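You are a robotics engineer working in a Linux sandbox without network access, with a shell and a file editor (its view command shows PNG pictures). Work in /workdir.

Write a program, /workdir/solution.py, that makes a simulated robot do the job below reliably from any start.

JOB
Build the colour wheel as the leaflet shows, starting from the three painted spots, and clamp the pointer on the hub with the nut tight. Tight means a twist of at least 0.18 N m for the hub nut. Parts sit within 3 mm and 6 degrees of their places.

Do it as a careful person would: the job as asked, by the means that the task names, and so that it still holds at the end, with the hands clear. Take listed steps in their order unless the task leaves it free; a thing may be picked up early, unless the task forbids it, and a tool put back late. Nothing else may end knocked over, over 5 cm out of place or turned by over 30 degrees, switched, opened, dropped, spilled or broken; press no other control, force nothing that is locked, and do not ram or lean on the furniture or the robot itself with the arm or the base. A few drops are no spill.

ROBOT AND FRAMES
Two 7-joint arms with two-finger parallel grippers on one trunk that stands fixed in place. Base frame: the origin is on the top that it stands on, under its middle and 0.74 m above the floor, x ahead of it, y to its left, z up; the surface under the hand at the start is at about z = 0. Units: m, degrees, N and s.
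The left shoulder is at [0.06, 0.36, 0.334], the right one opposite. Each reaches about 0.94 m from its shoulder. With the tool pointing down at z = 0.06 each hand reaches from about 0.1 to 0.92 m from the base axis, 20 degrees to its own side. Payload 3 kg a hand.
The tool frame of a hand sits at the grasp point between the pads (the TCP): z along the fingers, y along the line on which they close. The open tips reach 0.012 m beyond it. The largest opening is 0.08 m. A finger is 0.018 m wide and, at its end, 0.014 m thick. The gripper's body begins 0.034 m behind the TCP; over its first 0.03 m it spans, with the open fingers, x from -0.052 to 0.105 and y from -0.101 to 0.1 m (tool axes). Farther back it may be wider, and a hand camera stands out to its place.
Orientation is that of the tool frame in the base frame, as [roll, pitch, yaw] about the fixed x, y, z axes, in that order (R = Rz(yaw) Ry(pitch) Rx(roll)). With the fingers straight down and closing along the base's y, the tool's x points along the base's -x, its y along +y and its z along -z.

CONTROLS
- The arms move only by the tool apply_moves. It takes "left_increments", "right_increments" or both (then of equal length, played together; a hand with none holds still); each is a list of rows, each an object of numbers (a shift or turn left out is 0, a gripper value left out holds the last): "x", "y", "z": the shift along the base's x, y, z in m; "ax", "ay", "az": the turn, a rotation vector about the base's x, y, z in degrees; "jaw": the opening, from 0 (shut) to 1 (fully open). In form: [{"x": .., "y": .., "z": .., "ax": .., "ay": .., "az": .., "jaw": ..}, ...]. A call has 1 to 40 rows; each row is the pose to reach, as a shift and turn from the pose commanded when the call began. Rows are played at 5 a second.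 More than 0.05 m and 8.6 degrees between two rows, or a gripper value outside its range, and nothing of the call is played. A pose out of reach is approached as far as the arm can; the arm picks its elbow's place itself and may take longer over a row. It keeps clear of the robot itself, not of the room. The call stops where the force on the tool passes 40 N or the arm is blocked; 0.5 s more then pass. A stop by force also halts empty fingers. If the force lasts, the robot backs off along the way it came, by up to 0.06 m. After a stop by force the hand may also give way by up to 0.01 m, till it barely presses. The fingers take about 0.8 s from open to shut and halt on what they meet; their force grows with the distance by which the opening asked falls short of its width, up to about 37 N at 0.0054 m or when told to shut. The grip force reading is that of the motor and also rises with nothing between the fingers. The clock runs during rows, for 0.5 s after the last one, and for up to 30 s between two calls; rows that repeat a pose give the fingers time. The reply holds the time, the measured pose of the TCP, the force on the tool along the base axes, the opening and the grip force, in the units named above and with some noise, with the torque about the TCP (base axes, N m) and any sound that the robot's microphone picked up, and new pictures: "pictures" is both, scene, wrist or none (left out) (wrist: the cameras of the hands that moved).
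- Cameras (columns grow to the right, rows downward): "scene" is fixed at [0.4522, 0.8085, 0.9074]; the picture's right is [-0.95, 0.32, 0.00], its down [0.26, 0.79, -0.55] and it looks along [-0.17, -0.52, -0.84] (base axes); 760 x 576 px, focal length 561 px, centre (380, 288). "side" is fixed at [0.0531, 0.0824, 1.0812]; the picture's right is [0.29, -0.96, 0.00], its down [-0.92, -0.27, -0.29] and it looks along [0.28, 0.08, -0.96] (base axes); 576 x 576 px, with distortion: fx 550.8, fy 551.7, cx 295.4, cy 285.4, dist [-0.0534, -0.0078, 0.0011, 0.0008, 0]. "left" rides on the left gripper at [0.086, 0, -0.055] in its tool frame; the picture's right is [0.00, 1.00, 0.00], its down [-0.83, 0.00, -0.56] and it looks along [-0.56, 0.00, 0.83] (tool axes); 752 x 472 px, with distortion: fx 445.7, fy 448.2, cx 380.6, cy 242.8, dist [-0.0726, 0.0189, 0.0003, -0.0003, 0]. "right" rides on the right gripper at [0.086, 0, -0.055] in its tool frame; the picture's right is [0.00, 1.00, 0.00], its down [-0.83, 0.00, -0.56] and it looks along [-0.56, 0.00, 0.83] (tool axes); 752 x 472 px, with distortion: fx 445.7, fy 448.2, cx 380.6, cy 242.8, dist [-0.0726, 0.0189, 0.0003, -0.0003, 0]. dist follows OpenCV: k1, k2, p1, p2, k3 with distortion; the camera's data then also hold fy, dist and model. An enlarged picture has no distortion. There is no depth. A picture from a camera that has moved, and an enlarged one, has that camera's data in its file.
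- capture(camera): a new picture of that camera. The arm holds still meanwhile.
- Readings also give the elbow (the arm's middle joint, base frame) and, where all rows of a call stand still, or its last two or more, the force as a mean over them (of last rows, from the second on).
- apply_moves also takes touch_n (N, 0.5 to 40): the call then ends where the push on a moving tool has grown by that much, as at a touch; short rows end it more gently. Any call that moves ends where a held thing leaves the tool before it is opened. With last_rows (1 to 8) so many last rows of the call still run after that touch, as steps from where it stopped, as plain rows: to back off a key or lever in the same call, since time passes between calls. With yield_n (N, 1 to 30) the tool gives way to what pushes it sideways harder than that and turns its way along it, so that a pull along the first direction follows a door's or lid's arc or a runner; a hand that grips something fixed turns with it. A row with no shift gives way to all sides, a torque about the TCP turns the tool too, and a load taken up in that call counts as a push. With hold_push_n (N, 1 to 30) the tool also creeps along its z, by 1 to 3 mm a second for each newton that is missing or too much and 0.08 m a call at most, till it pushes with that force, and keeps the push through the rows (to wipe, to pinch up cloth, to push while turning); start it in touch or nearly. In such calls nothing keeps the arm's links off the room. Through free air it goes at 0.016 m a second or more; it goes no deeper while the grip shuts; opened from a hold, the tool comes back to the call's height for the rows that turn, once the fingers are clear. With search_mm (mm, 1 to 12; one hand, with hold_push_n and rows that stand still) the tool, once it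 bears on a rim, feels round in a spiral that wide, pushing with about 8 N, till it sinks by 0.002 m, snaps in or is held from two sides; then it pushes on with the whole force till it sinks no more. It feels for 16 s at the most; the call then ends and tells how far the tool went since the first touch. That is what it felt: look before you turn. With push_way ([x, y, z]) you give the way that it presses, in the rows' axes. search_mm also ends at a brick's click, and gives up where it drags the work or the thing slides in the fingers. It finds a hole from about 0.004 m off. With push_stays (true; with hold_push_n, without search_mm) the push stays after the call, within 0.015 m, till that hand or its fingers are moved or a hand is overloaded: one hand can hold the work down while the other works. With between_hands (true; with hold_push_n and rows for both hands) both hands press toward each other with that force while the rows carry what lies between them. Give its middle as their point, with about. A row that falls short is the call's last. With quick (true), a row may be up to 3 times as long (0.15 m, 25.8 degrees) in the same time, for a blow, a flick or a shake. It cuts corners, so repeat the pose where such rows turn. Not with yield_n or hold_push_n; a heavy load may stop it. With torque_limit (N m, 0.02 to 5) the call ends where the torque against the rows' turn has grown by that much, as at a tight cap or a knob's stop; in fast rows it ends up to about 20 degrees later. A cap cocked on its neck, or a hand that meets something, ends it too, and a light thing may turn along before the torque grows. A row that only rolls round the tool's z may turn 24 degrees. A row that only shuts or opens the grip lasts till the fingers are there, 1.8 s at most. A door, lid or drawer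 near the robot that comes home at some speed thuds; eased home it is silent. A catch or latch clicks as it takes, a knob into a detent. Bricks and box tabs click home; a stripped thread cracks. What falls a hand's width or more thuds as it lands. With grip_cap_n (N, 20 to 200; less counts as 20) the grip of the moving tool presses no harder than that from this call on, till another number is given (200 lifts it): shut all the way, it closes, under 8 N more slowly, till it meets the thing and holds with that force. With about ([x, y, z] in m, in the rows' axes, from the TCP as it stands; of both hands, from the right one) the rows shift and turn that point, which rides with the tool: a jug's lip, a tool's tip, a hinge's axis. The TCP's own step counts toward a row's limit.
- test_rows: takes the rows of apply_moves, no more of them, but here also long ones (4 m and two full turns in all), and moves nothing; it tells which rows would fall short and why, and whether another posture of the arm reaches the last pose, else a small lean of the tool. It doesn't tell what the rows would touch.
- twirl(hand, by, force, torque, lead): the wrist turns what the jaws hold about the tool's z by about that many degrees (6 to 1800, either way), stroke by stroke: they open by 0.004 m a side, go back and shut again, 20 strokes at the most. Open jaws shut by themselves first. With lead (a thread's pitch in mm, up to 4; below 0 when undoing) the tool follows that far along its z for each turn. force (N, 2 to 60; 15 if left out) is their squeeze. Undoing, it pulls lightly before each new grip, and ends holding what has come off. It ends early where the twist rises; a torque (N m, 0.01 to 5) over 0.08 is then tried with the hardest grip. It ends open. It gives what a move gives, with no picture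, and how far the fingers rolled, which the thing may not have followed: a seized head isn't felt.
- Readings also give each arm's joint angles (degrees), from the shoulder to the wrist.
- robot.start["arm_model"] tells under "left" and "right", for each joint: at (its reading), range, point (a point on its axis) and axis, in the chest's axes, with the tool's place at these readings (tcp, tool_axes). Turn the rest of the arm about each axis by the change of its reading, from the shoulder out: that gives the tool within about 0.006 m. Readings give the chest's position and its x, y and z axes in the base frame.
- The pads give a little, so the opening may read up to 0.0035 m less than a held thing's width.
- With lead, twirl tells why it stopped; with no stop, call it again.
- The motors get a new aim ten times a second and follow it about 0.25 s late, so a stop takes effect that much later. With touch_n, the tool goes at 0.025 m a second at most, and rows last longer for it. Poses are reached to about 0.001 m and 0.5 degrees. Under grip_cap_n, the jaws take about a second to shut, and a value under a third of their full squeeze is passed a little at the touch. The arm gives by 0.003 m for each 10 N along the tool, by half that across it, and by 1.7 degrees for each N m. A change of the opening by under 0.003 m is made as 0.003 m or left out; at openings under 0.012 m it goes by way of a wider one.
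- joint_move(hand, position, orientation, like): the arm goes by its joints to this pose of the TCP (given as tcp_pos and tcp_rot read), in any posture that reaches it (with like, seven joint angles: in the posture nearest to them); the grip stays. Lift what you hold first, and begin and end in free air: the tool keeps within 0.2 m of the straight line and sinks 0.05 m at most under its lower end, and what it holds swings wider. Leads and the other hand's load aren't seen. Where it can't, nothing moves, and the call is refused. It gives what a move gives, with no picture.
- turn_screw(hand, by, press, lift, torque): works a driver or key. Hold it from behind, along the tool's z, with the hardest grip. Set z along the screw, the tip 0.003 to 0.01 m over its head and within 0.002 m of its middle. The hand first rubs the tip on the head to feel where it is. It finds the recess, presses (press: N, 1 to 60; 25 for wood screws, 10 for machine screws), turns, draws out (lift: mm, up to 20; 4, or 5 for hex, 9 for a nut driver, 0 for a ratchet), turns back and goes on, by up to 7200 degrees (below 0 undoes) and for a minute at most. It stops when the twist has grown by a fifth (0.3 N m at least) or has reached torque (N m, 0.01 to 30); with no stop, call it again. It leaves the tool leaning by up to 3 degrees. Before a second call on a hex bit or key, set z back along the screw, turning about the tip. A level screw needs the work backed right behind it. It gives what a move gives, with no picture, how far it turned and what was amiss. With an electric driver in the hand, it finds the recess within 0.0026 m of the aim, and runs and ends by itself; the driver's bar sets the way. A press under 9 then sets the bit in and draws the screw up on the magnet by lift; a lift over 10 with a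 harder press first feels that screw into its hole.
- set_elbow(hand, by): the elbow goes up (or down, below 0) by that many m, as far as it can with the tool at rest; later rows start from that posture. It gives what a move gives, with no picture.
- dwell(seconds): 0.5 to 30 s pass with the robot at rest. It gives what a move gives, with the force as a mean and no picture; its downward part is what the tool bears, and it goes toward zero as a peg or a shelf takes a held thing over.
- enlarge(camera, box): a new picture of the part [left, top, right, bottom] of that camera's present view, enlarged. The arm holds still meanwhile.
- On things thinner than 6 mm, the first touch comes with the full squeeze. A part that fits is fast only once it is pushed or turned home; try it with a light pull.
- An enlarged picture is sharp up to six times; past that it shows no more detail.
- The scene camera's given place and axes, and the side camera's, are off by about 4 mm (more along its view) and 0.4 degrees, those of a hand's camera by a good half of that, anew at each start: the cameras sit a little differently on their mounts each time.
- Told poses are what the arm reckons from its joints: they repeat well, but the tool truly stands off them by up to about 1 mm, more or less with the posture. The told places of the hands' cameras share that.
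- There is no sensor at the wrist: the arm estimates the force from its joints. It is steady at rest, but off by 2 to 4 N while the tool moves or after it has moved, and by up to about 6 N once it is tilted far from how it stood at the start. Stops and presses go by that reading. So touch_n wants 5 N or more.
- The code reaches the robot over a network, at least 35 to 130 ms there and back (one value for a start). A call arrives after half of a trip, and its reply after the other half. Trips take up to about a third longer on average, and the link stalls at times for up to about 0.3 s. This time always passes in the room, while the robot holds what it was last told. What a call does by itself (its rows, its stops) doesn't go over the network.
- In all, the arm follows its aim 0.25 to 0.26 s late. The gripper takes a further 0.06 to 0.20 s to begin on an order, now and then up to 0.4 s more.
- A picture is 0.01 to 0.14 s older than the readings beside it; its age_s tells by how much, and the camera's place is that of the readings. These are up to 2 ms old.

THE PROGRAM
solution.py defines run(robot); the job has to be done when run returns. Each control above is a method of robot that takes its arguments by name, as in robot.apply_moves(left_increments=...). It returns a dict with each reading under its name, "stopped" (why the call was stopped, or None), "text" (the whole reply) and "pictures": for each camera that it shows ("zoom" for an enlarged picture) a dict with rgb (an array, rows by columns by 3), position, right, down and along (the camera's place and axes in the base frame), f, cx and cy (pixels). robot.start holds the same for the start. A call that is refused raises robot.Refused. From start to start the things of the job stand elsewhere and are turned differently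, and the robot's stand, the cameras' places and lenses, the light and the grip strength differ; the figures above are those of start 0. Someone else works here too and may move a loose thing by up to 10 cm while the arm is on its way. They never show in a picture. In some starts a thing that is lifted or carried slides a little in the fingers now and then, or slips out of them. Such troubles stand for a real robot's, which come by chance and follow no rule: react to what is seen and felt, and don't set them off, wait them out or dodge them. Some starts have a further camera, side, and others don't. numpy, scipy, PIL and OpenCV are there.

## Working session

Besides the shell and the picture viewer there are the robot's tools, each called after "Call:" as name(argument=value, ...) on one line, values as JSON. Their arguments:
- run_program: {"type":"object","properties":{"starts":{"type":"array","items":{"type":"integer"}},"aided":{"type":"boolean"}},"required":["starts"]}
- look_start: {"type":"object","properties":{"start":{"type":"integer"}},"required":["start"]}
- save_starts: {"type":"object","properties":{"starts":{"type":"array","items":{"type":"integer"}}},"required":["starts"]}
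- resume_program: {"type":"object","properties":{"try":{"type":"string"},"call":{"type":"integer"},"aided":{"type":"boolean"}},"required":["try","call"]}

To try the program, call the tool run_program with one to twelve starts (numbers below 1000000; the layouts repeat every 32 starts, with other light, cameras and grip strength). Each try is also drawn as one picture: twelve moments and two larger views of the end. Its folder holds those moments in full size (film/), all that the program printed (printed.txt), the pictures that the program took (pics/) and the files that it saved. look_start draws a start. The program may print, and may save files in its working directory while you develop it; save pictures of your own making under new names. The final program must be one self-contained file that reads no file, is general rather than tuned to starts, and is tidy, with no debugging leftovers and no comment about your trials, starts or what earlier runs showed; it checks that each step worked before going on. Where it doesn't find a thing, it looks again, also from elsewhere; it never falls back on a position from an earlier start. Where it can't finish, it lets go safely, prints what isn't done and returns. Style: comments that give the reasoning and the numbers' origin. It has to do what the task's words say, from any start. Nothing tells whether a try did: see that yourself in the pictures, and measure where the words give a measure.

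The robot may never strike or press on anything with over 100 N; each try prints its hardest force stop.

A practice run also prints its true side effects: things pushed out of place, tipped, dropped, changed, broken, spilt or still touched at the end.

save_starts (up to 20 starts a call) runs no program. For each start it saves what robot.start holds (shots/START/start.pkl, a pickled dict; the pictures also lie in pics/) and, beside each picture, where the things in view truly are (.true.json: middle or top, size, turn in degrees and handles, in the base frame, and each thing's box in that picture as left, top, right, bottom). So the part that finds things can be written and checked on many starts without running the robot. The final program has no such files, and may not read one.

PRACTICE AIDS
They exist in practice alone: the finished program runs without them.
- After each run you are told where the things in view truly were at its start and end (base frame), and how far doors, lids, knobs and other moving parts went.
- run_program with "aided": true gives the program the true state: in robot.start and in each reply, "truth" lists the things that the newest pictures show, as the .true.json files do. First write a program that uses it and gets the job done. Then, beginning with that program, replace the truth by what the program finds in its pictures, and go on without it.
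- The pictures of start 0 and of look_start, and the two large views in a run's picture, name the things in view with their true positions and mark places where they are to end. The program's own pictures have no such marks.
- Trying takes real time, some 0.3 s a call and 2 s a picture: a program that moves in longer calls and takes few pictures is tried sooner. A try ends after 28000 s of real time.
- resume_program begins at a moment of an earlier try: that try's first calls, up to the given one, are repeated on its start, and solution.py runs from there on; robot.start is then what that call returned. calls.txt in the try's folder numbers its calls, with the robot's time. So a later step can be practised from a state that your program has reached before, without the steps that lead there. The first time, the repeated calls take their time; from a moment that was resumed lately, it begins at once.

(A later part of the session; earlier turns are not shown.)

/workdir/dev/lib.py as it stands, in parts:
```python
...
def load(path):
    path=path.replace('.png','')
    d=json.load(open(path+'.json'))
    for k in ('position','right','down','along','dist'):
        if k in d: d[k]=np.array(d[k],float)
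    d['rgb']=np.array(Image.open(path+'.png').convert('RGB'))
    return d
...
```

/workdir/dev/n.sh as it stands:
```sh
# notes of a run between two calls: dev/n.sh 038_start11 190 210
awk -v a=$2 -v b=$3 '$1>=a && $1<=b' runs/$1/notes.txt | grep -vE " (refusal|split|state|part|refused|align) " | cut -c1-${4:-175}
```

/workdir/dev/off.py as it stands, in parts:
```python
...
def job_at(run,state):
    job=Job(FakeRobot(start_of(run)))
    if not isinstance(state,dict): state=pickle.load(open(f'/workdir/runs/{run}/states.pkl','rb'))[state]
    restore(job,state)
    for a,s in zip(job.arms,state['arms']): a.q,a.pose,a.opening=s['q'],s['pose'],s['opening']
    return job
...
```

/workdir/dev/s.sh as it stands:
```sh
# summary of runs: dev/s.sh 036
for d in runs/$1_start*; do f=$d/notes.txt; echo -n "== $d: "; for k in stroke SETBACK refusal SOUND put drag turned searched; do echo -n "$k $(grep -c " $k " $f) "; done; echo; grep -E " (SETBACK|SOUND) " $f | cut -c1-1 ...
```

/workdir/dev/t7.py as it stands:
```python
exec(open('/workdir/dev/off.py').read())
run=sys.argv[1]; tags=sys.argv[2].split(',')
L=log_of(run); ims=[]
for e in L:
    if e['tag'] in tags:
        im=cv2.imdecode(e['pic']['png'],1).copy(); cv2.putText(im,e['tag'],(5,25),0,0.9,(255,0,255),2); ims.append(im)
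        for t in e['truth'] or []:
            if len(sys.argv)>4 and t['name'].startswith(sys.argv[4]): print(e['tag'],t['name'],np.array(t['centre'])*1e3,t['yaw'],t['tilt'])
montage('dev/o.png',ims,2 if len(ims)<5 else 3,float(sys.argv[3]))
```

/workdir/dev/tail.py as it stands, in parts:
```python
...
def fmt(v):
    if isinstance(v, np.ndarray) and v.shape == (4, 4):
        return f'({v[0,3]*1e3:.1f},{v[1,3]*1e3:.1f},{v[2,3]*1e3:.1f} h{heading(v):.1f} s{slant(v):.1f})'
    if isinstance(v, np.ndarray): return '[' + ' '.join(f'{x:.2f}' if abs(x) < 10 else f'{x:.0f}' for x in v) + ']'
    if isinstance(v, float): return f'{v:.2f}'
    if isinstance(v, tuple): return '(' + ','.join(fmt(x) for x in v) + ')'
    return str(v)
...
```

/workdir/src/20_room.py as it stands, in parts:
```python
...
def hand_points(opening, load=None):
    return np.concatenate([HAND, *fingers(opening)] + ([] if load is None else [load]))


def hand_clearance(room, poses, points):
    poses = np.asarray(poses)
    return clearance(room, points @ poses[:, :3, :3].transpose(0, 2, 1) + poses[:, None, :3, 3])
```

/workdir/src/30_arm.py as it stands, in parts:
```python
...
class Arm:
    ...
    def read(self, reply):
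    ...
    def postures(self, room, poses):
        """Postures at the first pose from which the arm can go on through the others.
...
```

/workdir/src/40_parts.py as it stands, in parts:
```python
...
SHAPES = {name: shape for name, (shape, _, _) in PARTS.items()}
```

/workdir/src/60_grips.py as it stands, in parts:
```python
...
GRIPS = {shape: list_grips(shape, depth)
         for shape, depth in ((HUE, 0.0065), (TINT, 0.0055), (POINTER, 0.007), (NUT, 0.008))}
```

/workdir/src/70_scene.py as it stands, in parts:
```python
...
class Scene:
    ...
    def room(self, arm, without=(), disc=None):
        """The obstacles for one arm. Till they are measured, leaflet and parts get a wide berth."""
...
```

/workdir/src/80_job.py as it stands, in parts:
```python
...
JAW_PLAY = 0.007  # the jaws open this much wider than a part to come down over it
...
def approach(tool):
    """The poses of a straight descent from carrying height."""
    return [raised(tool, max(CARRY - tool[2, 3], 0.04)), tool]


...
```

Call:
run_program(starts=[25,16,18,19,21,22,24,26,29,30,31], aided=true)

```text
start 25: the program ran to its end; ended at 1014 s after 642 calls; force stops 0; side effects: none; picture: runs/039_start25/film.png
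truly, at the start (base frame, m): colour wheel disc middle [0.355, 0.2, 0.028], turned -90.0 degrees; primrose tint tile middle [0.213, -0.096, 0.011], turned -18.0 degrees; peach tint tile middle [0.298, -0.126, 0.011], turned 3.0 degrees; rose tint tile middle [0.395, 0.497, 0.011], turned -90.0 degrees; lilac tint tile middle [0.42, 0.009, 0.011], turned 78.0 degrees; sky tint tile middle [0.315, -0.005, 0.011], turned -90.0 degrees; mint tint tile middle [0.315, 0.405, 0.011], turned -90.0 degrees; yellow hue tile middle [0.182, 0.379, 0.01], turned 180.0 degrees; yellow orange hue tile middle [0.315, 0.497, 0.011], turned -90.0 degrees; orange hue tile middle [0.497, -0.153, 0.011], turned -83.0 degrees; red orange hue tile middle [0.184, 0.457, 0.01], turned -165.0 degrees; red hue tile middle [0.41, -0.088, 0.011], turned -92.0 degrees; red violet hue tile middle [0.395, 0.405, 0.011], turned -90.0 degrees; violet hue tile middle [0.453, -0.234, 0.011], turned 95.0 degrees; blue violet hue tile middle [0.388, 0.59, 0.011], turned 13.0 degrees; blue hue tile middle [0.182, -0.206, 0.01], turned 64.0 degrees
truly, at the end (base frame, m): colour wheel disc middle [0.357, 0.199, 0.028], turned -109.0 degrees; primrose tint tile middle [0.4, 0.185, 0.02], turned -109.0 degrees; peach tint tile middle [0.366, 0.156, 0.02], turned -169.0 degrees; rose tint tile middle [0.324, 0.17, 0.02], turned 131.0 degrees; lilac tint tile middle [0.315, 0.214, 0.02], turned 71.0 degrees; sky tint tile middle [0.349, 0.243, 0.02], turned 11.0 degrees; mint tint tile middle [0.392, 0.228, 0.02], turned -49.0 degrees; yellow hue tile middle [0.458, 0.164, 0.02], turned -109.0 degrees; yellow orange hue tile middle [0.428, 0.119, 0.02], turned -139.0 degrees; orange hue tile middle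 [0.378, 0.094, 0.02], turned -169.0 degrees; red orange hue tile middle [0.323, 0.098, 0.02], turned 161.0 degrees; red hue tile middle [0.277, 0.129, 0.02], turned 131.0 degrees; red violet hue tile middle [0.252, 0.178, 0.02], turned 101.0 degrees; violet hue tile middle [0.257, 0.234, 0.02], turned 71.0 degrees; blue violet hue tile middle [0.287, 0.28, 0.02], turned 41.0 degrees; blue hue tile middle [0.337, 0.304, 0.02], turned 12.0 degrees
real 1408 cpu 106 pictures 110 seated 20 tight True grip 24.8

start 16: the program ran to its end; ended at 1051 s after 641 calls; force stops 0; side effects: none; picture: runs/039_start16/film.png
truly, at the start (base frame, m): colour wheel disc middle [0.351, 0.289, 0.028], turned -90.0 degrees; primrose tint tile middle [0.284, -0.145, 0.011], turned -161.0 degrees; peach tint tile middle [0.236, -0.004, 0.011], turned -69.0 degrees; rose tint tile middle [0.39, 0.587, 0.011], turned -90.0 degrees; lilac tint tile middle [0.372, -0.104, 0.011], turned -122.0 degrees; sky tint tile middle [0.313, 0.084, 0.011], turned -90.0 degrees; mint tint tile middle [0.31, 0.494, 0.011], turned -90.0 degrees; yellow hue tile middle [0.186, 0.504, 0.011], turned 178.0 degrees; yellow orange hue tile middle [0.31, 0.586, 0.011], turned -90.0 degrees; orange hue tile middle [0.313, -0.008, 0.011], turned -90.0 degrees; red orange hue tile middle [0.323, 0.688, 0.011], turned -29.0 degrees; red hue tile middle [0.393, 0.085, 0.011], turned -90.0 degrees; red violet hue tile middle [0.39, 0.495, 0.011], turned -90.0 degrees; violet hue tile middle [0.454, -0.084, 0.011], turned -12.0 degrees; blue violet hue tile middle [0.187, 0.593, 0.011], turned 71.0 degrees; blue hue tile middle [0.193, -0.134, 0.011], turned -84.0 degrees
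truly, at the end (base frame, m): colour wheel disc middle [0.35, 0.289, 0.028], turned -89.0 degrees; primrose tint tile middle [0.395, 0.29, 0.02], turned -89.0 degrees; peach tint tile middle [0.373, 0.251, 0.02], turned -149.0 degrees; rose tint tile middle [0.328, 0.25, 0.02], turned 151.0 degrees; lilac tint tile middle [0.306, 0.288, 0.02], turned 91.0 degrees; sky tint tile middle [0.328, 0.328, 0.02], turned 31.0 degrees; mint tint tile middle [0.372, 0.328, 0.02], turned -30.0 degrees; yellow hue tile middle [0.457, 0.29, 0.02], turned -90.0 degrees; yellow orange hue tile middle [0.443, 0.237, 0.02], turned -119.0 degrees; orange hue tile middle [0.404, 0.198, 0.02], turned -149.0 degrees; red orange hue tile middle [0.351, 0.182, 0.02], turned -179.0 degrees; red hue tile middle [0.297, 0.196, 0.02], turned 151.0 degrees; red violet hue tile middle [0.258, 0.235, 0.02], turned 120.0 degrees; violet hue tile middle [0.243, 0.288, 0.02], turned 91.0 degrees; blue violet hue tile middle [0.257, 0.342, 0.02], turned 60.0 degrees; blue hue tile middle [0.296, 0.381, 0.02], turned 31.0 degrees
real 1418 cpu 148 pictures 116 seated 20 tight True grip 43.8

start 18: the program ran to its end; ended at 1085 s after 660 calls; force stops 0; side effects: none; picture: runs/039_start18/film.png
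truly, at the start (base frame, m): colour wheel disc middle [0.355, 0.2, 0.028], turned -90.0 degrees; primrose tint tile middle [0.394, -0.125, 0.011], turned 21.0 degrees; peach tint tile middle [0.477, -0.151, 0.011], turned -136.0 degrees; rose tint tile middle [0.384, 0.613, 0.011], turned 63.0 degrees; lilac tint tile middle [0.235, -0.097, 0.011], turned -90.0 degrees; sky tint tile middle [0.324, -0.023, 0.011], turned 2.0 degrees; mint tint tile middle [0.302, 0.417, 0.011], turned -177.0 degrees; yellow hue tile middle [0.235, 0.405, 0.011], turned -90.0 degrees; yellow orange hue tile middle [0.39, 0.495, 0.011], turned -176.0 degrees; orange hue tile middle [0.315, -0.097, 0.011], turned -90.0 degrees; red orange hue tile middle [0.315, 0.589, 0.011], turned -90.0 degrees; red hue tile middle [0.395, -0.005, 0.011], turned -90.0 degrees; red violet hue tile middle [0.395, 0.405, 0.011], turned -90.0 degrees; violet hue tile middle [0.434, -0.25, 0.009], turned 81.0 degrees; blue violet hue tile middle [0.19, 0.516, 0.011], turned -6.0 degrees; blue hue tile middle [0.241, -0.219, 0.011], turned 145.0 degrees
truly, at the end (base frame, m): colour wheel disc middle [0.358, 0.199, 0.028], turned -110.0 degrees; primrose tint tile middle [0.4, 0.183, 0.02], turned -110.0 degrees; peach tint tile middle [0.366, 0.155, 0.02], turned -170.0 degrees; rose tint tile middle [0.324, 0.17, 0.02], turned 130.0 degrees; lilac tint tile middle [0.317, 0.214, 0.02], turned 70.0 degrees; sky tint tile middle [0.35, 0.242, 0.02], turned 10.0 degrees; mint tint tile middle [0.393, 0.227, 0.02], turned -50.0 degrees; yellow hue tile middle [0.459, 0.163, 0.02], turned -110.0 degrees; yellow orange hue tile middle [0.427, 0.117, 0.02], turned -140.0 degrees; orange hue tile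 middle [0.378, 0.093, 0.02], turned -170.0 degrees; red orange hue tile middle [0.322, 0.098, 0.02], turned 161.0 degrees; red hue tile middle [0.277, 0.13, 0.02], turned 130.0 degrees; red violet hue tile middle [0.253, 0.179, 0.02], turned 100.0 degrees; violet hue tile middle [0.258, 0.235, 0.02], turned 70.0 degrees; blue violet hue tile middle [0.289, 0.281, 0.02], turned 40.0 degrees; blue hue tile middle [0.339, 0.304, 0.02], turned 10.0 degrees
real 1481 cpu 156 pictures 120 seated 20 tight True grip 31.9

start 19: the program ran to its end; ended at 1284 s after 710 calls; force stops 0; side effects: none; picture: runs/039_start19/film.png
truly, at the start (base frame, m): colour wheel disc middle [0.33, 0.28, 0.028], turned -88.0 degrees; primrose tint tile middle [0.302, -0.11, 0.011], turned -88.0 degrees; peach tint tile middle [0.466, -0.044, 0.011], turned -168.0 degrees; rose tint tile middle [0.361, 0.578, 0.011], turned -88.0 degrees; lilac tint tile middle [0.219, -0.021, 0.011], turned -88.0 degrees; sky tint tile middle [0.296, 0.096, 0.011], turned -8.0 degrees; mint tint tile middle [0.284, 0.484, 0.011], turned -88.0 degrees; yellow hue tile middle [0.232, 0.474, 0.011], turned -91.0 degrees; yellow orange hue tile middle [0.281, 0.576, 0.011], turned -88.0 degrees; orange hue tile middle [0.299, -0.018, 0.011], turned -88.0 degrees; red orange hue tile middle [0.298, 0.694, 0.011], turned 157.0 degrees; red hue tile middle [0.376, 0.076, 0.011], turned -88.0 degrees; red violet hue tile middle [0.364, 0.486, 0.011], turned -88.0 degrees; violet hue tile middle [0.367, -0.038, 0.011], turned -4.0 degrees; blue violet hue tile middle [0.201, 0.573, 0.011], turned -88.0 degrees; blue hue tile middle [0.203, -0.107, 0.011], turned 148.0 degrees
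truly, at the end (base frame, m): colour wheel disc middle [0.33, 0.278, 0.028], turned -107.0 degrees; primrose tint tile middle [0.373, 0.266, 0.02], turned -107.0 degrees; peach tint tile middle [0.34, 0.235, 0.02], turned -167.0 degrees; rose tint tile middle [0.297, 0.248, 0.02], turned 133.0 degrees; lilac tint tile middle [0.287, 0.291, 0.02], turned 73.0 degrees; sky tint tile middle [0.319, 0.322, 0.02], turned 13.0 degrees; mint tint tile middle [0.362, 0.309, 0.02], turned -47.0 degrees; yellow orange hue tile middle [0.403, 0.201, 0.02], turned -137.0 degrees; orange hue tile middle [0.354, 0.174, 0.02], turned -167.0 degrees; red orange hue tile middle [0.299, 0.176, 0.02], turned 163.0 degrees; red hue tile middle [0.252, 0.205, 0.02], turned 134.0 degrees; red violet hue tile middle [0.226, 0.254, 0.02], turned 103.0 degrees; violet hue tile middle [0.228, 0.309, 0.02], turned 73.0 degrees; blue violet hue tile middle [0.257, 0.356, 0.02], turned 43.0 degrees; blue hue tile middle [0.305, 0.383, 0.02], turned 13.0 degrees; blue green hue tile middle [0.36, 0.381, 0.02], turned -17.0 degrees
real 1787 cpu 247 pictures 121 seated 20 tight True grip 30.0

start 21: the program ran to its end; ended at 1259 s after 871 calls; force stops 2, the hardest at 40 N; side effects: none; picture: runs/039_start21/film.png
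truly, at the start (base frame, m): colour wheel disc middle [0.341, 0.25, 0.028], turned -91.0 degrees; primrose tint tile middle [0.342, -0.176, 0.011], turned 113.0 degrees; peach tint tile middle [0.417, -0.016, 0.011], turned 87.0 degrees; rose tint tile middle [0.476, 0.669, 0.011], turned -18.0 degrees; lilac tint tile middle [0.217, -0.045, 0.011], turned -91.0 degrees; sky tint tile middle [0.298, 0.046, 0.011], turned -91.0 degrees; mint tint tile middle [0.394, 0.548, 0.011], turned -73.0 degrees; yellow hue tile middle [0.203, 0.464, 0.011], turned -139.0 degrees; yellow orange hue tile middle [0.305, 0.548, 0.011], turned -91.0 degrees; orange hue tile middle [0.297, -0.046, 0.011], turned -91.0 degrees; red orange hue tile middle [0.306, 0.64, 0.011], turned -91.0 degrees; red hue tile middle [0.389, 0.056, 0.011], turned -6.0 degrees; red violet hue tile middle [0.384, 0.455, 0.011], turned -91.0 degrees; violet hue tile middle [0.468, -0.117, 0.011], turned -35.0 degrees; blue violet hue tile middle [0.225, 0.549, 0.011], turned -91.0 degrees; blue hue tile middle [0.213, -0.198, 0.01], turned -44.0 degrees
truly, at the end (base frame, m): colour wheel disc middle [0.345, 0.251, 0.028], turned -110.0 degrees; primrose tint tile middle [0.387, 0.236, 0.02], turned -110.0 degrees; peach tint tile middle [0.353, 0.207, 0.02], turned -170.0 degrees; rose tint tile middle [0.311, 0.223, 0.02], turned 130.0 degrees; lilac tint tile middle [0.304, 0.267, 0.02], turned 70.0 degrees; sky tint tile middle [0.338, 0.296, 0.02], turned 10.0 degrees; mint tint tile middle [0.38, 0.279, 0.02], turned -50.0 degrees; yellow hue tile middle [0.446, 0.214, 0.02], turned -110.0 degrees; yellow orange hue tile middle [0.413, 0.169, 0.02], turned -140.0 degrees; orange hue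 tile middle [0.363, 0.146, 0.02], turned -170.0 degrees; red orange hue tile middle [0.308, 0.151, 0.02], turned 160.0 degrees; red hue tile middle [0.263, 0.183, 0.02], turned 130.0 degrees; red violet hue tile middle [0.24, 0.233, 0.02], turned 100.0 degrees; violet hue tile middle [0.246, 0.289, 0.02], turned 70.0 degrees; blue violet hue tile middle [0.277, 0.334, 0.02], turned 40.0 degrees; blue hue tile middle [0.327, 0.357, 0.02], turned 10.0 degrees
real 1565 cpu 129 pictures 116 seated 20 tight True grip 26.2

start 22: the program ran to its end; ended at 1076 s after 659 calls; force stops 0; side effects: none; picture: runs/039_start22/film.png
truly, at the start (base frame, m): colour wheel disc middle [0.355, 0.25, 0.028], turned -90.0 degrees; primrose tint tile middle [0.279, -0.134, 0.011], turned 97.0 degrees; peach tint tile middle [0.352, -0.042, 0.011], turned -20.0 degrees; rose tint tile middle [0.395, 0.547, 0.011], turned -90.0 degrees; lilac tint tile middle [0.201, -0.041, 0.011], turned -10.0 degrees; sky tint tile middle [0.382, 0.039, 0.011], turned -49.0 degrees; mint tint tile middle [0.471, 0.689, 0.011], turned 175.0 degrees; yellow hue tile middle [0.216, 0.429, 0.011], turned -4.0 degrees; yellow orange hue tile middle [0.318, 0.529, 0.011], turned 19.0 degrees; orange hue tile middle [0.387, -0.118, 0.011], turned -177.0 degrees; red orange hue tile middle [0.337, 0.632, 0.011], turned 80.0 degrees; red hue tile middle [0.479, -0.105, 0.011], turned -160.0 degrees; red violet hue tile middle [0.336, 0.444, 0.011], turned 109.0 degrees; violet hue tile middle [0.454, -0.199, 0.01], turned 130.0 degrees; blue violet hue tile middle [0.184, 0.548, 0.01], turned 102.0 degrees; blue hue tile middle [0.186, -0.198, 0.009], turned 117.0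 degrees
truly, at the end (base frame, m): colour wheel disc middle [0.352, 0.25, 0.028], turned -109.0 degrees; primrose tint tile middle [0.395, 0.236, 0.02], turned -109.0 degrees; peach tint tile middle [0.36, 0.206, 0.02], turned -169.0 degrees; rose tint tile middle [0.318, 0.221, 0.02], turned 131.0 degrees; lilac tint tile middle [0.31, 0.265, 0.02], turned 71.0 degrees; sky tint tile middle [0.344, 0.294, 0.02], turned 11.0 degrees; mint tint tile middle [0.386, 0.28, 0.02], turned -49.0 degrees; yellow hue tile middle [0.453, 0.215, 0.02], turned -109.0 degrees; yellow orange hue tile middle [0.422, 0.169, 0.02], turned -139.0 degrees; orange hue tile middle [0.373, 0.145, 0.02], turned -169.0 degrees; red orange hue tile middle [0.318, 0.149, 0.02], turned 161.0 degrees; red hue tile middle [0.271, 0.18, 0.02], turned 131.0 degrees; red violet hue tile middle [0.247, 0.23, 0.02], turned 101.0 degrees; violet hue tile middle [0.251, 0.285, 0.02], turned 71.0 degrees; blue violet hue tile middle [0.282, 0.331, 0.02], turned 41.0 degrees; blue hue tile middle [0.331, 0.355, 0.02], turned 11.0 degrees
real 1403 cpu 121 pictures 112 seated 20 tight True grip 41.9

start 24: the program ran to its end; ended at 1127 s after 680 calls; force stops 0; side effects: none; picture: runs/039_start24/film.png
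truly, at the start (base frame, m): colour wheel disc middle [0.355, 0.2, 0.028], turned -90.0 degrees; primrose tint tile middle [0.286, -0.225, 0.011], turned 82.0 degrees; peach tint tile middle [0.45, 0.007, 0.011], turned -174.0 degrees; rose tint tile middle [0.395, 0.497, 0.011], turned -90.0 degrees; lilac tint tile middle [0.235, -0.097, 0.011], turned -90.0 degrees; sky tint tile middle [0.334, -0.002, 0.011], turned -177.0 degrees; mint tint tile middle [0.315, 0.405, 0.011], turned -90.0 degrees; yellow hue tile middle [0.235, 0.405, 0.011], turned -90.0 degrees; yellow orange hue tile middle [0.298, 0.493, 0.011], turned -2.0 degrees; orange hue tile middle [0.315, -0.097, 0.011], turned -90.0 degrees; red orange hue tile middle [0.294, 0.596, 0.011], turned 92.0 degrees; red hue tile middle [0.493, -0.185, 0.011], turned -86.0 degrees; red violet hue tile middle [0.356, 0.626, 0.011], turned -96.0 degrees; violet hue tile middle [0.399, -0.223, 0.011], turned 164.0 degrees; blue violet hue tile middle [0.217, 0.509, 0.011], turned -3.0 degrees; blue hue tile middle [0.213, -0.207, 0.011], turned 64.0 degrees
truly, at the end (base frame, m): colour wheel disc middle [0.354, 0.202, 0.028], turned -110.0 degrees; primrose tint tile middle [0.396, 0.187, 0.02], turned -110.0 degrees; peach tint tile middle [0.362, 0.159, 0.02], turned -170.0 degrees; rose tint tile middle [0.32, 0.174, 0.02], turned 130.0 degrees; lilac tint tile middle [0.313, 0.217, 0.02], turned 70.0 degrees; sky tint tile middle [0.347, 0.246, 0.02], turned 10.0 degrees; mint tint tile middle [0.388, 0.23, 0.02], turned -50.0 degrees; yellow hue tile middle [0.454, 0.165, 0.02], turned -110.0 degrees; yellow orange hue tile middle [0.422, 0.12, 0.02], turned -140.0 degrees; orange hue tile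 middle [0.373, 0.097, 0.02], turned -170.0 degrees; red orange hue tile middle [0.317, 0.102, 0.02], turned 160.0 degrees; red hue tile middle [0.272, 0.133, 0.02], turned 130.0 degrees; red violet hue tile middle [0.248, 0.184, 0.02], turned 100.0 degrees; violet hue tile middle [0.254, 0.239, 0.02], turned 70.0 degrees; blue violet hue tile middle [0.285, 0.284, 0.02], turned 40.0 degrees; blue hue tile middle [0.336, 0.308, 0.02], turned 10.0 degrees
real 1431 cpu 118 pictures 121 seated 20 tight True grip 41.8

start 26: the program ran to its end; ended at 1317 s after 773 calls; force stops 0; side effects: none; picture: runs/039_start26/film.png
truly, at the start (base frame, m): colour wheel disc middle [0.312, 0.298, 0.028], turned -1.0 degrees; primrose tint tile middle [0.336, -0.077, 0.011], turned -124.0 degrees; peach tint tile middle [0.413, 0.006, 0.011], turned 95.0 degrees; rose tint tile middle [0.497, 0.72, 0.011], turned 113.0 degrees; lilac tint tile middle [0.311, 0.018, 0.011], turned -139.0 degrees; sky tint tile middle [0.315, 0.095, 0.011], turned -90.0 degrees; mint tint tile middle [0.304, 0.49, 0.011], turned -91.0 degrees; yellow hue tile middle [0.362, 0.51, 0.011], turned 84.0 degrees; yellow orange hue tile middle [0.209, 0.507, 0.011], turned -153.0 degrees; orange hue tile middle [0.481, 0.093, 0.011], turned 81.0 degrees; red orange hue tile middle [0.315, 0.689, 0.011], turned -90.0 degrees; red hue tile middle [0.38, 0.113, 0.011], turned 176.0 degrees; red violet hue tile middle [0.422, 0.505, 0.011], turned -91.0 degrees; violet hue tile middle [0.457, -0.136, 0.011], turned -19.0 degrees; blue violet hue tile middle [0.39, 0.602, 0.011], turned -130.0 degrees; blue green hue tile middle [0.182, 0.604, 0.01], turned 25.0 degrees
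truly, at the end (base frame, m): colour wheel disc middle [0.314, 0.3, 0.028], turned 18.0 degrees; primrose tint tile middle [0.301, 0.342, 0.02], turned 18.0 degrees; peach tint tile middle [0.344, 0.332, 0.02], turned -43.0 degrees; rose tint tile middle [0.357, 0.29, 0.02], turned -102.0 degrees; lilac tint tile middle [0.327, 0.257, 0.02], turned -162.0 degrees; sky tint tile middle [0.284, 0.266, 0.02], turned 138.0 degrees; mint tint tile middle [0.27, 0.309, 0.02], turned 78.0 degrees; yellow hue tile middle [0.281, 0.402, 0.02], turned 18.0 degrees; yellow orange hue tile middle [0.337, 0.404, 0.02], turned -12.0 degrees; orange hue tile middle [0.386, 0.379, 0.02], turned -42.0 degrees; red orange hue tile middle [0.416, 0.332, 0.02], turned -72.0 degrees; red hue tile middle [0.419, 0.277, 0.02], turned -102.0 degrees; red violet hue tile middle [0.393, 0.228, 0.02], turned -132.0 degrees; violet hue tile middle [0.347, 0.198, 0.02], turned -162.0 degrees; blue violet hue tile middle [0.291, 0.195, 0.02], turned 168.0 degrees; blue hue tile middle [0.242, 0.22, 0.02], turned 138.0 degrees
real 1769 cpu 196 pictures 131 seated 20 tight True grip 31.8

start 29: the program ran to its end; ended at 1187 s after 607 calls; force stops 0; side effects: none; picture: runs/039_start29/film.png
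truly, at the start (base frame, m): colour wheel disc middle [0.355, 0.2, 0.028], turned -90.0 degrees; primrose tint tile middle [0.294, -0.231, 0.011], turned -106.0 degrees; peach tint tile middle [0.432, -0.11, 0.011], turned -85.0 degrees; rose tint tile middle [0.395, 0.615, 0.011], turned 121.0 degrees; lilac tint tile middle [0.327, -0.084, 0.011], turned -93.0 degrees; sky tint tile middle [0.371, -0.218, 0.011], turned 53.0 degrees; mint tint tile middle [0.238, 0.407, 0.011], turned -165.0 degrees; yellow hue tile middle [0.18, 0.481, 0.01], turned -144.0 degrees; yellow orange hue tile middle [0.271, 0.484, 0.011], turned -8.0 degrees; orange hue tile middle [0.525, -0.174, 0.01], turned -148.0 degrees; red orange hue tile middle [0.315, 0.589, 0.011], turned -90.0 degrees; red hue tile middle [0.411, 0.001, 0.011], turned 23.0 degrees; red violet hue tile middle [0.395, 0.405, 0.011], turned -90.0 degrees; violet hue tile middle [0.256, -0.083, 0.011], turned -154.0 degrees; blue violet hue tile middle [0.374, 0.502, 0.011], turned -94.0 degrees; blue hue tile middle [0.209, -0.223, 0.011], turned 22.0 degrees
truly, at the end (base frame, m): colour wheel disc middle [0.356, 0.2, 0.028], turned -90.0 degrees; primrose tint tile middle [0.4, 0.199, 0.02], turned -90.0 degrees; peach tint tile middle [0.378, 0.161, 0.02], turned -150.0 degrees; rose tint tile middle [0.334, 0.161, 0.02], turned 150.0 degrees; lilac tint tile middle [0.311, 0.2, 0.02], turned 90.0 degrees; sky tint tile middle [0.334, 0.238, 0.02], turned 30.0 degrees; mint tint tile middle [0.378, 0.238, 0.02], turned -30.0 degrees; yellow hue tile middle [0.463, 0.2, 0.02], turned -90.0 degrees; yellow orange hue tile middle [0.449, 0.146, 0.02], turned -120.0 degrees; orange hue tile middle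 [0.41, 0.107, 0.02], turned -150.0 degrees; red orange hue tile middle [0.356, 0.092, 0.02], turned -180.0 degrees; red hue tile middle [0.303, 0.107, 0.02], turned 150.0 degrees; red violet hue tile middle [0.264, 0.146, 0.02], turned 120.0 degrees; violet hue tile middle [0.248, 0.2, 0.02], turned 90.0 degrees; blue violet hue tile middle [0.263, 0.253, 0.02], turned 60.0 degrees; blue hue tile middle [0.302, 0.293, 0.02], turned 30.0 degrees
STUCK the fingers did not close on the pointer ['pointer', 'nut']
real 1444 cpu 346 pictures 164 seated 18 tight False grip 37.9

start 30: the program ran to its end; ended at 1040 s after 631 calls; force stops 0; side effects: none; picture: runs/039_start30/film.png
truly, at the start (base frame, m): colour wheel disc middle [0.349, 0.201, 0.028], turned -90.0 degrees; primrose tint tile middle [0.299, -0.224, 0.011], turned -155.0 degrees; peach tint tile middle [0.378, -0.14, 0.011], turned -160.0 degrees; rose tint tile middle [0.39, 0.498, 0.011], turned -90.0 degrees; lilac tint tile middle [0.194, -0.1, 0.011], turned -88.0 degrees; sky tint tile middle [0.309, -0.004, 0.011], turned -90.0 degrees; mint tint tile middle [0.31, 0.406, 0.011], turned -90.0 degrees; yellow hue tile middle [0.23, 0.406, 0.011], turned -90.0 degrees; yellow orange hue tile middle [0.319, 0.49, 0.011], turned 49.0 degrees; orange hue tile middle [0.247, -0.103, 0.011], turned 95.0 degrees; red orange hue tile middle [0.311, 0.59, 0.011], turned -90.0 degrees; red hue tile middle [0.503, -0.134, 0.011], turned 43.0 degrees; red violet hue tile middle [0.39, 0.406, 0.011], turned -90.0 degrees; violet hue tile middle [0.399, 0.003, 0.011], turned -66.0 degrees; blue violet hue tile middle [0.224, 0.532, 0.011], turned 151.0 degrees; blue hue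 tile middle [0.228, -0.188, 0.011], turned -90.0 degrees
truly, at the end (base frame, m): colour wheel disc middle [0.348, 0.2, 0.028], turned -90.0 degrees; primrose tint tile middle [0.393, 0.199, 0.02], turned -90.0 degrees; peach tint tile middle [0.37, 0.162, 0.02], turned -150.0 degrees; rose tint tile middle [0.326, 0.161, 0.02], turned 150.0 degrees; lilac tint tile middle [0.304, 0.2, 0.02], turned 89.0 degrees; sky tint tile middle [0.326, 0.239, 0.02], turned 30.0 degrees; mint tint tile middle [0.371, 0.238, 0.02], turned -30.0 degrees; yellow hue tile middle [0.455, 0.2, 0.02], turned -90.0 degrees; yellow orange hue tile middle [0.441, 0.146, 0.02], turned -120.0 degrees; orange hue tile middle [0.401, 0.107, 0.02], turned -150.0 degrees; red orange hue tile middle [0.348, 0.093, 0.02], turned 180.0 degrees; red hue tile middle [0.294, 0.108, 0.02], turned 150.0 degrees; red violet hue tile middle [0.255, 0.147, 0.02], turned 119.0 degrees; violet hue tile middle [0.241, 0.201, 0.02], turned 90.0 degrees; blue violet hue tile middle [0.256, 0.254, 0.02], turned 60.0 degrees; blue hue tile middle [0.295, 0.293, 0.02], turned 30.0 degrees
real 1343 cpu 103 pictures 109 seated 20 tight True grip 24.7

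start 31: the program ran to its end; ended at 1186 s after 719 calls; force stops 0; side effects: none; picture: runs/039_start31/film.png
truly, at the start (base frame, m): colour wheel disc middle [0.355, 0.3, 0.028], turned -90.0 degrees; primrose tint tile middle [0.366, -0.109, 0.011], turned -141.0 degrees; peach tint tile middle [0.387, -0.024, 0.011], turned -130.0 degrees; rose tint tile middle [0.341, 0.491, 0.011], turned 86.0 degrees; lilac tint tile middle [0.181, -0.034, 0.009], turned 79.0 degrees; sky tint tile middle [0.465, 0.096, 0.011], turned -86.0 degrees; mint tint tile middle [0.408, 0.498, 0.011], turned -96.0 degrees; yellow hue tile middle [0.182, 0.487, 0.01], turned 10.0 degrees; yellow orange hue tile middle [0.334, 0.602, 0.011], turned 98.0 degrees; orange hue tile middle [0.293, 0.041, 0.011], turned 138.0 degrees; red orange hue tile middle [0.328, 0.689, 0.011], turned -170.0 degrees; red hue tile middle [0.472, -0.059, 0.011], turned -26.0 degrees; red violet hue tile middle [0.527, 0.668, 0.01], turned -90.0 degrees; violet hue tile middle [0.452, -0.141, 0.011], turned 33.0 degrees; blue violet hue tile middle [0.191, 0.595, 0.011], turned -178.0 degrees; blue hue tile middle [0.251, -0.126, 0.011], turned -129.0 degrees
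truly, at the end (base frame, m): colour wheel disc middle [0.349, 0.297, 0.028], turned -100.0 degrees; primrose tint tile middle [0.393, 0.29, 0.02], turned -100.0 degrees; peach tint tile middle [0.364, 0.256, 0.02], turned -160.0 degrees; rose tint tile middle [0.32, 0.263, 0.02], turned 140.0 degrees; lilac tint tile middle [0.305, 0.305, 0.02], turned 80.0 degrees; sky tint tile middle [0.334, 0.34, 0.02], turned 20.0 degrees; mint tint tile middle [0.378, 0.332, 0.02], turned -40.0 degrees; yellow hue tile middle [0.455, 0.279, 0.02], turned -100.0 degrees; yellow orange hue tile middle [0.431, 0.229, 0.02], turned -130.0 degrees; orange hue tile middle [0.385, 0.197, 0.02], turned -160.0 degrees; red orange hue tile middle [0.33, 0.192, 0.02], turned 170.0 degrees; red hue tile middle [0.28, 0.216, 0.02], turned 140.0 degrees; red violet hue tile middle [0.248, 0.261, 0.02], turned 110.0 degrees; violet hue tile middle [0.244, 0.316, 0.02], turned 80.0 degrees; blue violet hue tile middle [0.268, 0.366, 0.02], turned 50.0 degrees; blue hue tile middle [0.313, 0.398, 0.02], turned 20.0 degrees
real 1504 cpu 132 pictures 128 seated 20 tight True grip 41.0
```

```bash
cd /workdir && sh dev/s.sh 039 4 | cut -c1-130; grep -E "name=pointer| SETBACK | shut " runs/039_start29/notes.txt | awk '$1>395' | cut -c1-150 | head -24; grep "name=pointer" runs/039_start29/notes.txt | head -3 | cut -c1-150
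```

```text
== runs/039_start16: stroke 21 SETBACK 3 refusal 31 SOUND 1 put 0 drag 0 turned 0 searched 0 
348 627s c126 SETBACK why=the arm fell short of its aim
350 630s c126 SOUND line=heard: thud
350 630s c126 SETBACK why=a part slipped out of the fingers
402 717s c140 SETBACK why=a part slipped out of the fingers
== runs/039_start18: stroke 22 SETBACK 2 refusal 24 SOUND 0 put 1 drag 0 turned 1 searched 0 
160 293s c67 SETBACK why=a part slipped out of the fingers
264 464s c86 SETBACK why=a part slipped out of the fingers
== runs/039_start19: stroke 21 SETBACK 9 refusal 42 SOUND 0 put 2 drag 1 turned 1 searched 0 
133 262s c65 SETBACK why=a part slipped out of the fingers
419 728s c106 SETBACK why=the arm fell short of its aim
420 729s c127 SETBACK why=the disc is not to be seen
421 752s c149 SETBACK why=the disc is not to be seen
== runs/039_start21: stroke 22 SETBACK 4 refusal 198 SOUND 0 put 0 drag 0 turned 1 searched 0 
64 155s c51 SETBACK why=the fingers did not close on the red
77 188s c58 SETBACK why=a part slipped out of the fingers
128 280s c68 SETBACK why=a part slipped out of the fingers
326 668s c102 SETBACK why=stopped (left hand): the arm was blocked (arm near the robot's body); the commanded pose is now the meas
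== runs/039_start22: stroke 22 SETBACK 1 refusal 29 SOUND 0 put 2 drag 0 turned 1 searched 0 
157 292s c73 SETBACK why=the left arm finds no way to its resting place
== runs/039_start24: stroke 21 SETBACK 3 refusal 33 SOUND 0 put 2 drag 0 turned 1 searched 0 
82 178s c56 SETBACK why=stopped (left hand): the held thing left the tool; the commanded pose is now the measured one
83 179s c56 SETBACK why=a part slipped out of the fingers
423 756s c110 SETBACK why=the arm fell short of its aim
== runs/039_start25: stroke 22 SETBACK 0 refusal 31 SOUND 0 put 1 drag 0 turned 1 searched 0 
== runs/039_start26: stroke 22 SETBACK 3 refusal 52 SOUND 0 put 1 drag 0 turned 2 searched 0 
280 584s c148 SETBACK why=a part slipped out of the fingers
349 714s c164 SETBACK why=a part slipped out of the fingers
406 810s c178 SETBACK why=a part slipped out of the fingers
== runs/039_start29: stroke 0 SETBACK 15 refusal 34 SOUND 0 put 0 drag 4 turned 0 searched 0 
191 351s c72 SETBACK why=a part slipped out of the fingers
389 683s c122 SETBACK why=the pointer is not where it was
401 722s c142 SETBACK why=the pointer is not where it was
415 764s c163 SETBACK why=the pointer is not where it was
== runs/039_start30: stroke 21 SETBACK 0 refusal 40 SOUND 0 put 2 drag 0 turned 0 searched 0 
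== runs/039_start31: stroke 21 SETBACK 3 refusal 26 SOUND 0 put 3 drag 0 turned 3 searched 0 
227 413s c76 SETBACK why=a part slipped out of the fingers
242 448s c86 SETBACK why=the fingers did not close on the blue-green
472 828s c124 SETBACK why=the arm fell short of its aim
398 711s c141 part name=pointer pose=(497.4,495.4,29.5 h86.7 s15.9) cost=0.82 q=1.03 tone=(1.45,0.08)
398 711s c142 plan name=pointer arm=left cost=45.00 firm=True
401 722s c142 SETBACK why=the pointer is not where it was
412 754s c162 part name=pointer pose=(497.0,496.0,29.2 h86.7 s15.7) cost=0.85 q=1.03 tone=(10.67,0.08)
412 754s c163 plan name=pointer arm=left cost=60.00 firm=True
415 764s c163 SETBACK why=the pointer is not where it was
424 792s c182 part name=pointer pose=(497.3,495.5,29.6 h86.7 s16.1) cost=0.84 q=1.05 tone=(13.85,0.08)
424 792s c183 plan name=pointer arm=left cost=60.00 firm=True
427 804s c183 SETBACK why=the pointer is not where it was
438 834s c198 part name=pointer pose=(496.5,497.6,25.9 h87.2 s13.2) cost=0.82 q=1.00 tone=(16.31,0.08)
438 834s c199 plan name=pointer arm=left cost=45.00 firm=True
441 839s c199 SETBACK why=the pointer is not where it was
450 867s c219 part name=pointer pose=(497.3,495.2,29.1 h86.7 s15.7) cost=0.81 q=1.01 tone=(18.85,0.08)
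450 867s c219 plan name=pointer arm=left cost=45.00 firm=True
453 879s c220 SETBACK why=the pointer is not where it was
464 907s c239 part name=pointer pose=(497.2,495.3,29.5 h86.6 s16.0) cost=0.74 q=1.02 tone=(15.34,0.07)
464 907s c239 plan name=pointer arm=left cost=60.00 firm=True
467 917s c240 SETBACK why=the pointer is not where it was
476 944s c258 part name=pointer pose=(497.4,495.4,29.3 h86.7 s15.8) cost=0.80 q=1.01 tone=(19.25,0.08)
476 944s c259 plan name=pointer arm=left cost=60.00 firm=True
479 956s c259 SETBACK why=the pointer is not where it was
490 986s c279 part name=pointer pose=(497.1,495.5,29.3 h86.7 s15.9) cost=0.89 q=0.99 tone=(22.92,0.09)
490 986s c279 plan name=pointer arm=left cost=45.00 firm=True
493 996s c279 SETBACK why=the pointer is not where it was
36 71s c48 part name=pointer pose=(469.8,480.9,28.6 h89.1 s13.5) cost=0.42 q=1.20 tone=(-30.55,0.04)
217 400s c81 part name=pointer pose=(476.2,479.2,19.0 h89.1 s1.4) cost=-1.18 q=1.20 tone=(12.30,0.08)
372 641s c101 drag name=pointer arm=left shift=[25 25 0.00] tool=(490.2,526.9,35.0 h168.0 s20.1)
```

```bash
cd /workdir && sh dev/n.sh 039_start29 368 390 200 | grep -v " check "; python3 dev/t7.py 039_start29 $(python3 - <<'EOF'
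import pickle
L=pickle.load(open('runs/039_start29/log.pkl','rb')); t=[e['tag'] for e in L if 368<=int(e['tag'])<=402]; print(','.join(t[:9]))
EOF
) 0.55
```

```text
369 629s c98 disc n=589 q=1.00 step=[-0.25 -0.01 0.13 -0.13 0.04 -0.02]
371 634s c99 disc n=934 q=1.00 step=[0.04 -0.45 0.18 0.05 0.34 0.17]
372 641s c101 drag name=pointer arm=left shift=[25 25 0.00] tool=(490.2,526.9,35.0 h168.0 s20.1)
376 646s c102 stopped why=stopped in row 7 (left hand): the force on the tool changed by as much as was asked; the commanded pose now lies on the row's line, as far along as the tool got
376 646s c102 pressed left=0.39 force=[-0.80 -0.40 5.00]
378 650s c102 dragged off=[0.04 0.55 -1.21] force=[-0.30 0.10 0.30] q=[-25 28 8.90 134 86 3.90 -115]
386 673s c121 plan name=pointer arm=left cost=45.00 firm=True
389 683s c122 SETBACK why=the pointer is not where it was
```

View /workdir/dev/o.png

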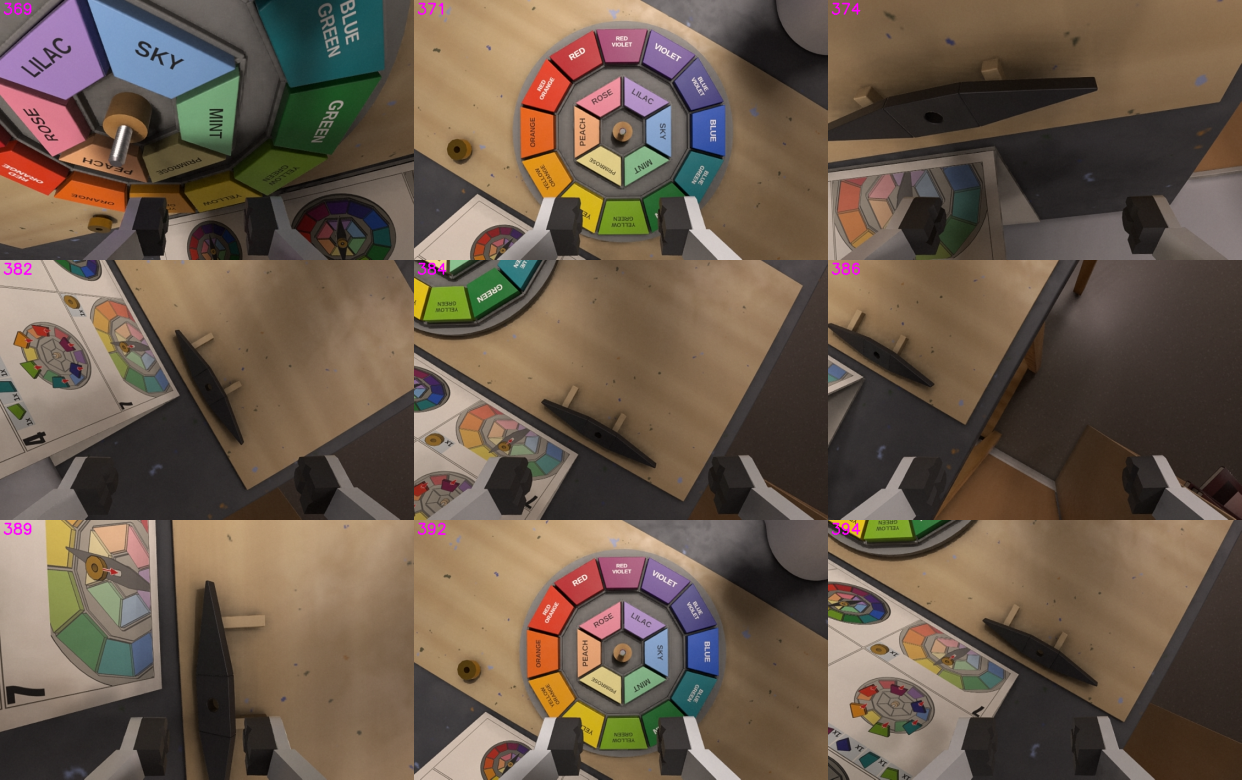

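```bash
cd /workdir && cat > dev/t22.py <<'EOF'
exec(open('dev/off.py').read())
run,call,name=sys.argv[1],int(sys.argv[2]),sys.argv[3]
S=pickle.load(open(f'runs/{run}/states.pkl','rb')); call=max(k for k in S if k<=call); job=job_at(run,call); p=job.loose[name]; print(call,fmt(p),'leaflet',fmt(job.leaflet),'disc',fmt(job.disc))
for g in GRIPS[SHAPES[name]][:int(sys.argv[4])]:
    tool=p@g.tool; arm=job.arms[0]; room=job.room(arm,(name,)); pts=hand_points(g.width+JAW_PLAY)
    gaps=[hand_clearance([o],[tool],pts)[0] for o in room]; k=int(np.argmin(gaps))
    print(f'c{g.cost:.0f} {fmt(tool)} gap {gaps[k]*1e3:.1f} obstacle {k} {room[k].low.round(2)} post',len(arm.postures(room,approach(tool))))
EOF
python3 dev/t22.py 039_start29 371 pointer 14; grep -H " leaflet " runs/03[789]*/notes.txt | sed 's/runs.//; s/.notes.txt.*pose=/ /' | paste - - -; grep -H "pick name=pointer" runs/03[789]*/notes.txt | sed 's/runs.//; s/.notes.txt.*pose=/ /' | paste - - -
```

```text
371 (476.2,479.2,19.0 h89.1 s1.4) leaflet (529.9,278.9,4.3 h-0.7 s30.5) disc (356.2,199.4,17.6 h0.1 s0.3)
c0 (476.2,479.3,24.0 h-90.9 s1.4) gap -10.1 obstacle 13 [0.53 0.07 0.  ] post 3
c0 (476.2,479.3,24.0 h89.1 s1.4) gap -10.1 obstacle 13 [0.53 0.07 0.  ] post 3
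c30 (476.1,477.6,25.4 h-90.8 s8.9) gap -11.8 obstacle 13 [0.53 0.07 0.  ] post 2
c30 (476.2,481.1,25.4 h-91.0 s11.1) gap -7.7 obstacle 13 [0.53 0.07 0.  ] post 3
c30 (476.2,481.1,25.4 h89.0 s11.1) gap -7.7 obstacle 13 [0.53 0.07 0.  ] post 3
c30 (476.1,477.6,25.4 h89.2 s8.9) gap -11.8 obstacle 13 [0.53 0.07 0.  ] post 3
c45 (476.1,476.6,26.0 h-90.7 s13.9) gap -12.9 obstacle 13 [0.53 0.07 0.  ] post 2
c45 (476.2,482.1,25.9 h-91.1 s16.1) gap -6.8 obstacle 13 [0.53 0.07 0.  ] post 3
c45 (476.2,482.1,25.9 h88.9 s16.1) gap -6.8 obstacle 13 [0.53 0.07 0.  ] post 3
c45 (476.1,476.6,26.0 h89.3 s13.9) gap -12.9 obstacle 13 [0.53 0.07 0.  ] post 3
c60 (476.1,475.4,26.5 h-90.6 s18.9) gap -14.3 obstacle 13 [0.53 0.07 0.  ] post 3
c60 (476.2,483.3,26.3 h-91.2 s21.1) gap -6.2 obstacle 13 [0.53 0.07 0.  ] post 3
c60 (476.2,483.3,26.3 h88.8 s21.1) gap -6.2 obstacle 13 [0.53 0.07 0.  ] post 3
c60 (476.1,475.4,26.5 h89.4 s18.9) gap -14.3 obstacle 13 [0.53 0.07 0.  ] post 3
037_start15 (524.0,198.8,4.3 h-0.0 s29.2)	037_start17 (525.5,219.4,4.5 h0.4 s29.4)	037_start2 (534.0,170.1,4.5 h0.6 s29.1)
037_start27 (523.3,198.4,4.1 h-0.1 s29.7)	037_start28 (521.3,199.4,4.5 h-0.4 s29.7)	037_start4 (473.4,251.3,4.5 h-0.0 s29.1)
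037_start5 (522.3,300.2,4.5 h0.3 s30.0)	038_start11 (535.2,211.3,4.2 h0.3 s29.4)	038_start12 (532.8,202.8,4.0 h-1.1 s29.2)
038_start14 (526.4,202.8,4.5 h0.3 s29.6)	038_start23 (479.0,219.1,4.5 h-0.6 s29.3)	038_start25 (523.1,198.4,4.2 h-0.2 s28.4)
038_start3 (531.0,212.9,4.3 h-0.8 s29.4)	038_start4 (473.6,251.6,4.4 h-0.2 s28.7)	038_start7 (533.5,293.4,4.4 h-0.3 s29.5)
038_start8 (476.4,202.8,4.5 h0.5 s29.5)	038_start9 (524.4,250.6,4.0 h0.2 s29.0)	039_start16 (531.3,316.9,4.3 h1.3 s28.8)
039_start18 (527.7,219.2,4.2 h-0.2 s29.7)	039_start19 (526.3,326.3,4.3 h1.1 s29.7)	039_start21 (534.7,256.1,4.4 h0.8 s28.9)
039_start22 (523.4,249.3,4.2 h0.0 s28.9)	039_start24 (527.0,193.0,4.4 h-1.0 s30.3)	039_start25 (523.0,198.1,4.2 h0.0 s28.5)
039_start26 (531.6,279.4,4.1 h-0.5 s29.0)	039_start29 (529.9,278.9,4.3 h-0.7 s30.5)	039_start30 (535.8,209.1,4.6 h0.5 s29.4)
039_start31 (522.5,300.8,4.4 h0.0 s29.0)		
037_start15 (475.4,481.9,21.6 h89.3 s4.0)	037_start17 (474.7,481.5,21.0 h89.7 s0.0)	037_start2 (475.4,481.1,19.9 h89.9 s0.0)
037_start27 (464.0,461.3,20.6 h89.0 s0.0)	037_start28 (444.9,470.1,20.2 h91.9 s0.0)	037_start5 (474.4,582.7,20.5 h90.2 s0.0)
038_start11 (475.3,481.1,19.8 h90.1 s0.0)	038_start12 (475.7,481.7,19.9 h89.7 s0.0)	038_start14 (475.9,481.6,20.1 h89.6 s0.0)
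038_start23 (424.2,480.2,20.7 h90.1 s0.0)	038_start3 (473.6,470.4,20.5 h89.7 s0.0)	038_start4 (422.0,542.5,21.1 h101.1 s0.0)
038_start7 (459.9,577.7,19.8 h89.8 s0.0)	038_start8 (424.6,481.2,20.2 h90.0 s0.0)	038_start9 (475.2,531.9,19.5 h90.4 s0.0)
039_start16 (469.9,570.8,20.7 h90.4 s0.0)	039_start16 (459.3,508.3,17.9 h69.0 s4.9)	039_start18 (474.7,481.1,19.9 h89.9 s0.0)
039_start19 (440.7,564.4,20.8 h91.8 s9.4)	039_start19 (441.4,-3.6,12.7 h0.2 s0.0)	039_start21 (465.2,530.0,19.7 h89.1 s0.0)
039_start22 (475.3,531.8,20.6 h90.1 s9.4)	039_start24 (474.7,479.3,20.2 h89.8 s0.0)	039_start25 (474.9,478.6,20.7 h89.8 s0.0)
039_start26 (476.0,581.9,19.6 h89.9 s0.0)	039_start29 (495.4,494.9,31.7 h89.9 s16.4)	039_start29 (500.2,501.2,22.3 h90.7 s15.5)
039_start30 (469.7,481.0,21.2 h89.6 s0.0)	039_start31 (473.3,581.5,20.1 h90.2 s0.0)	
```

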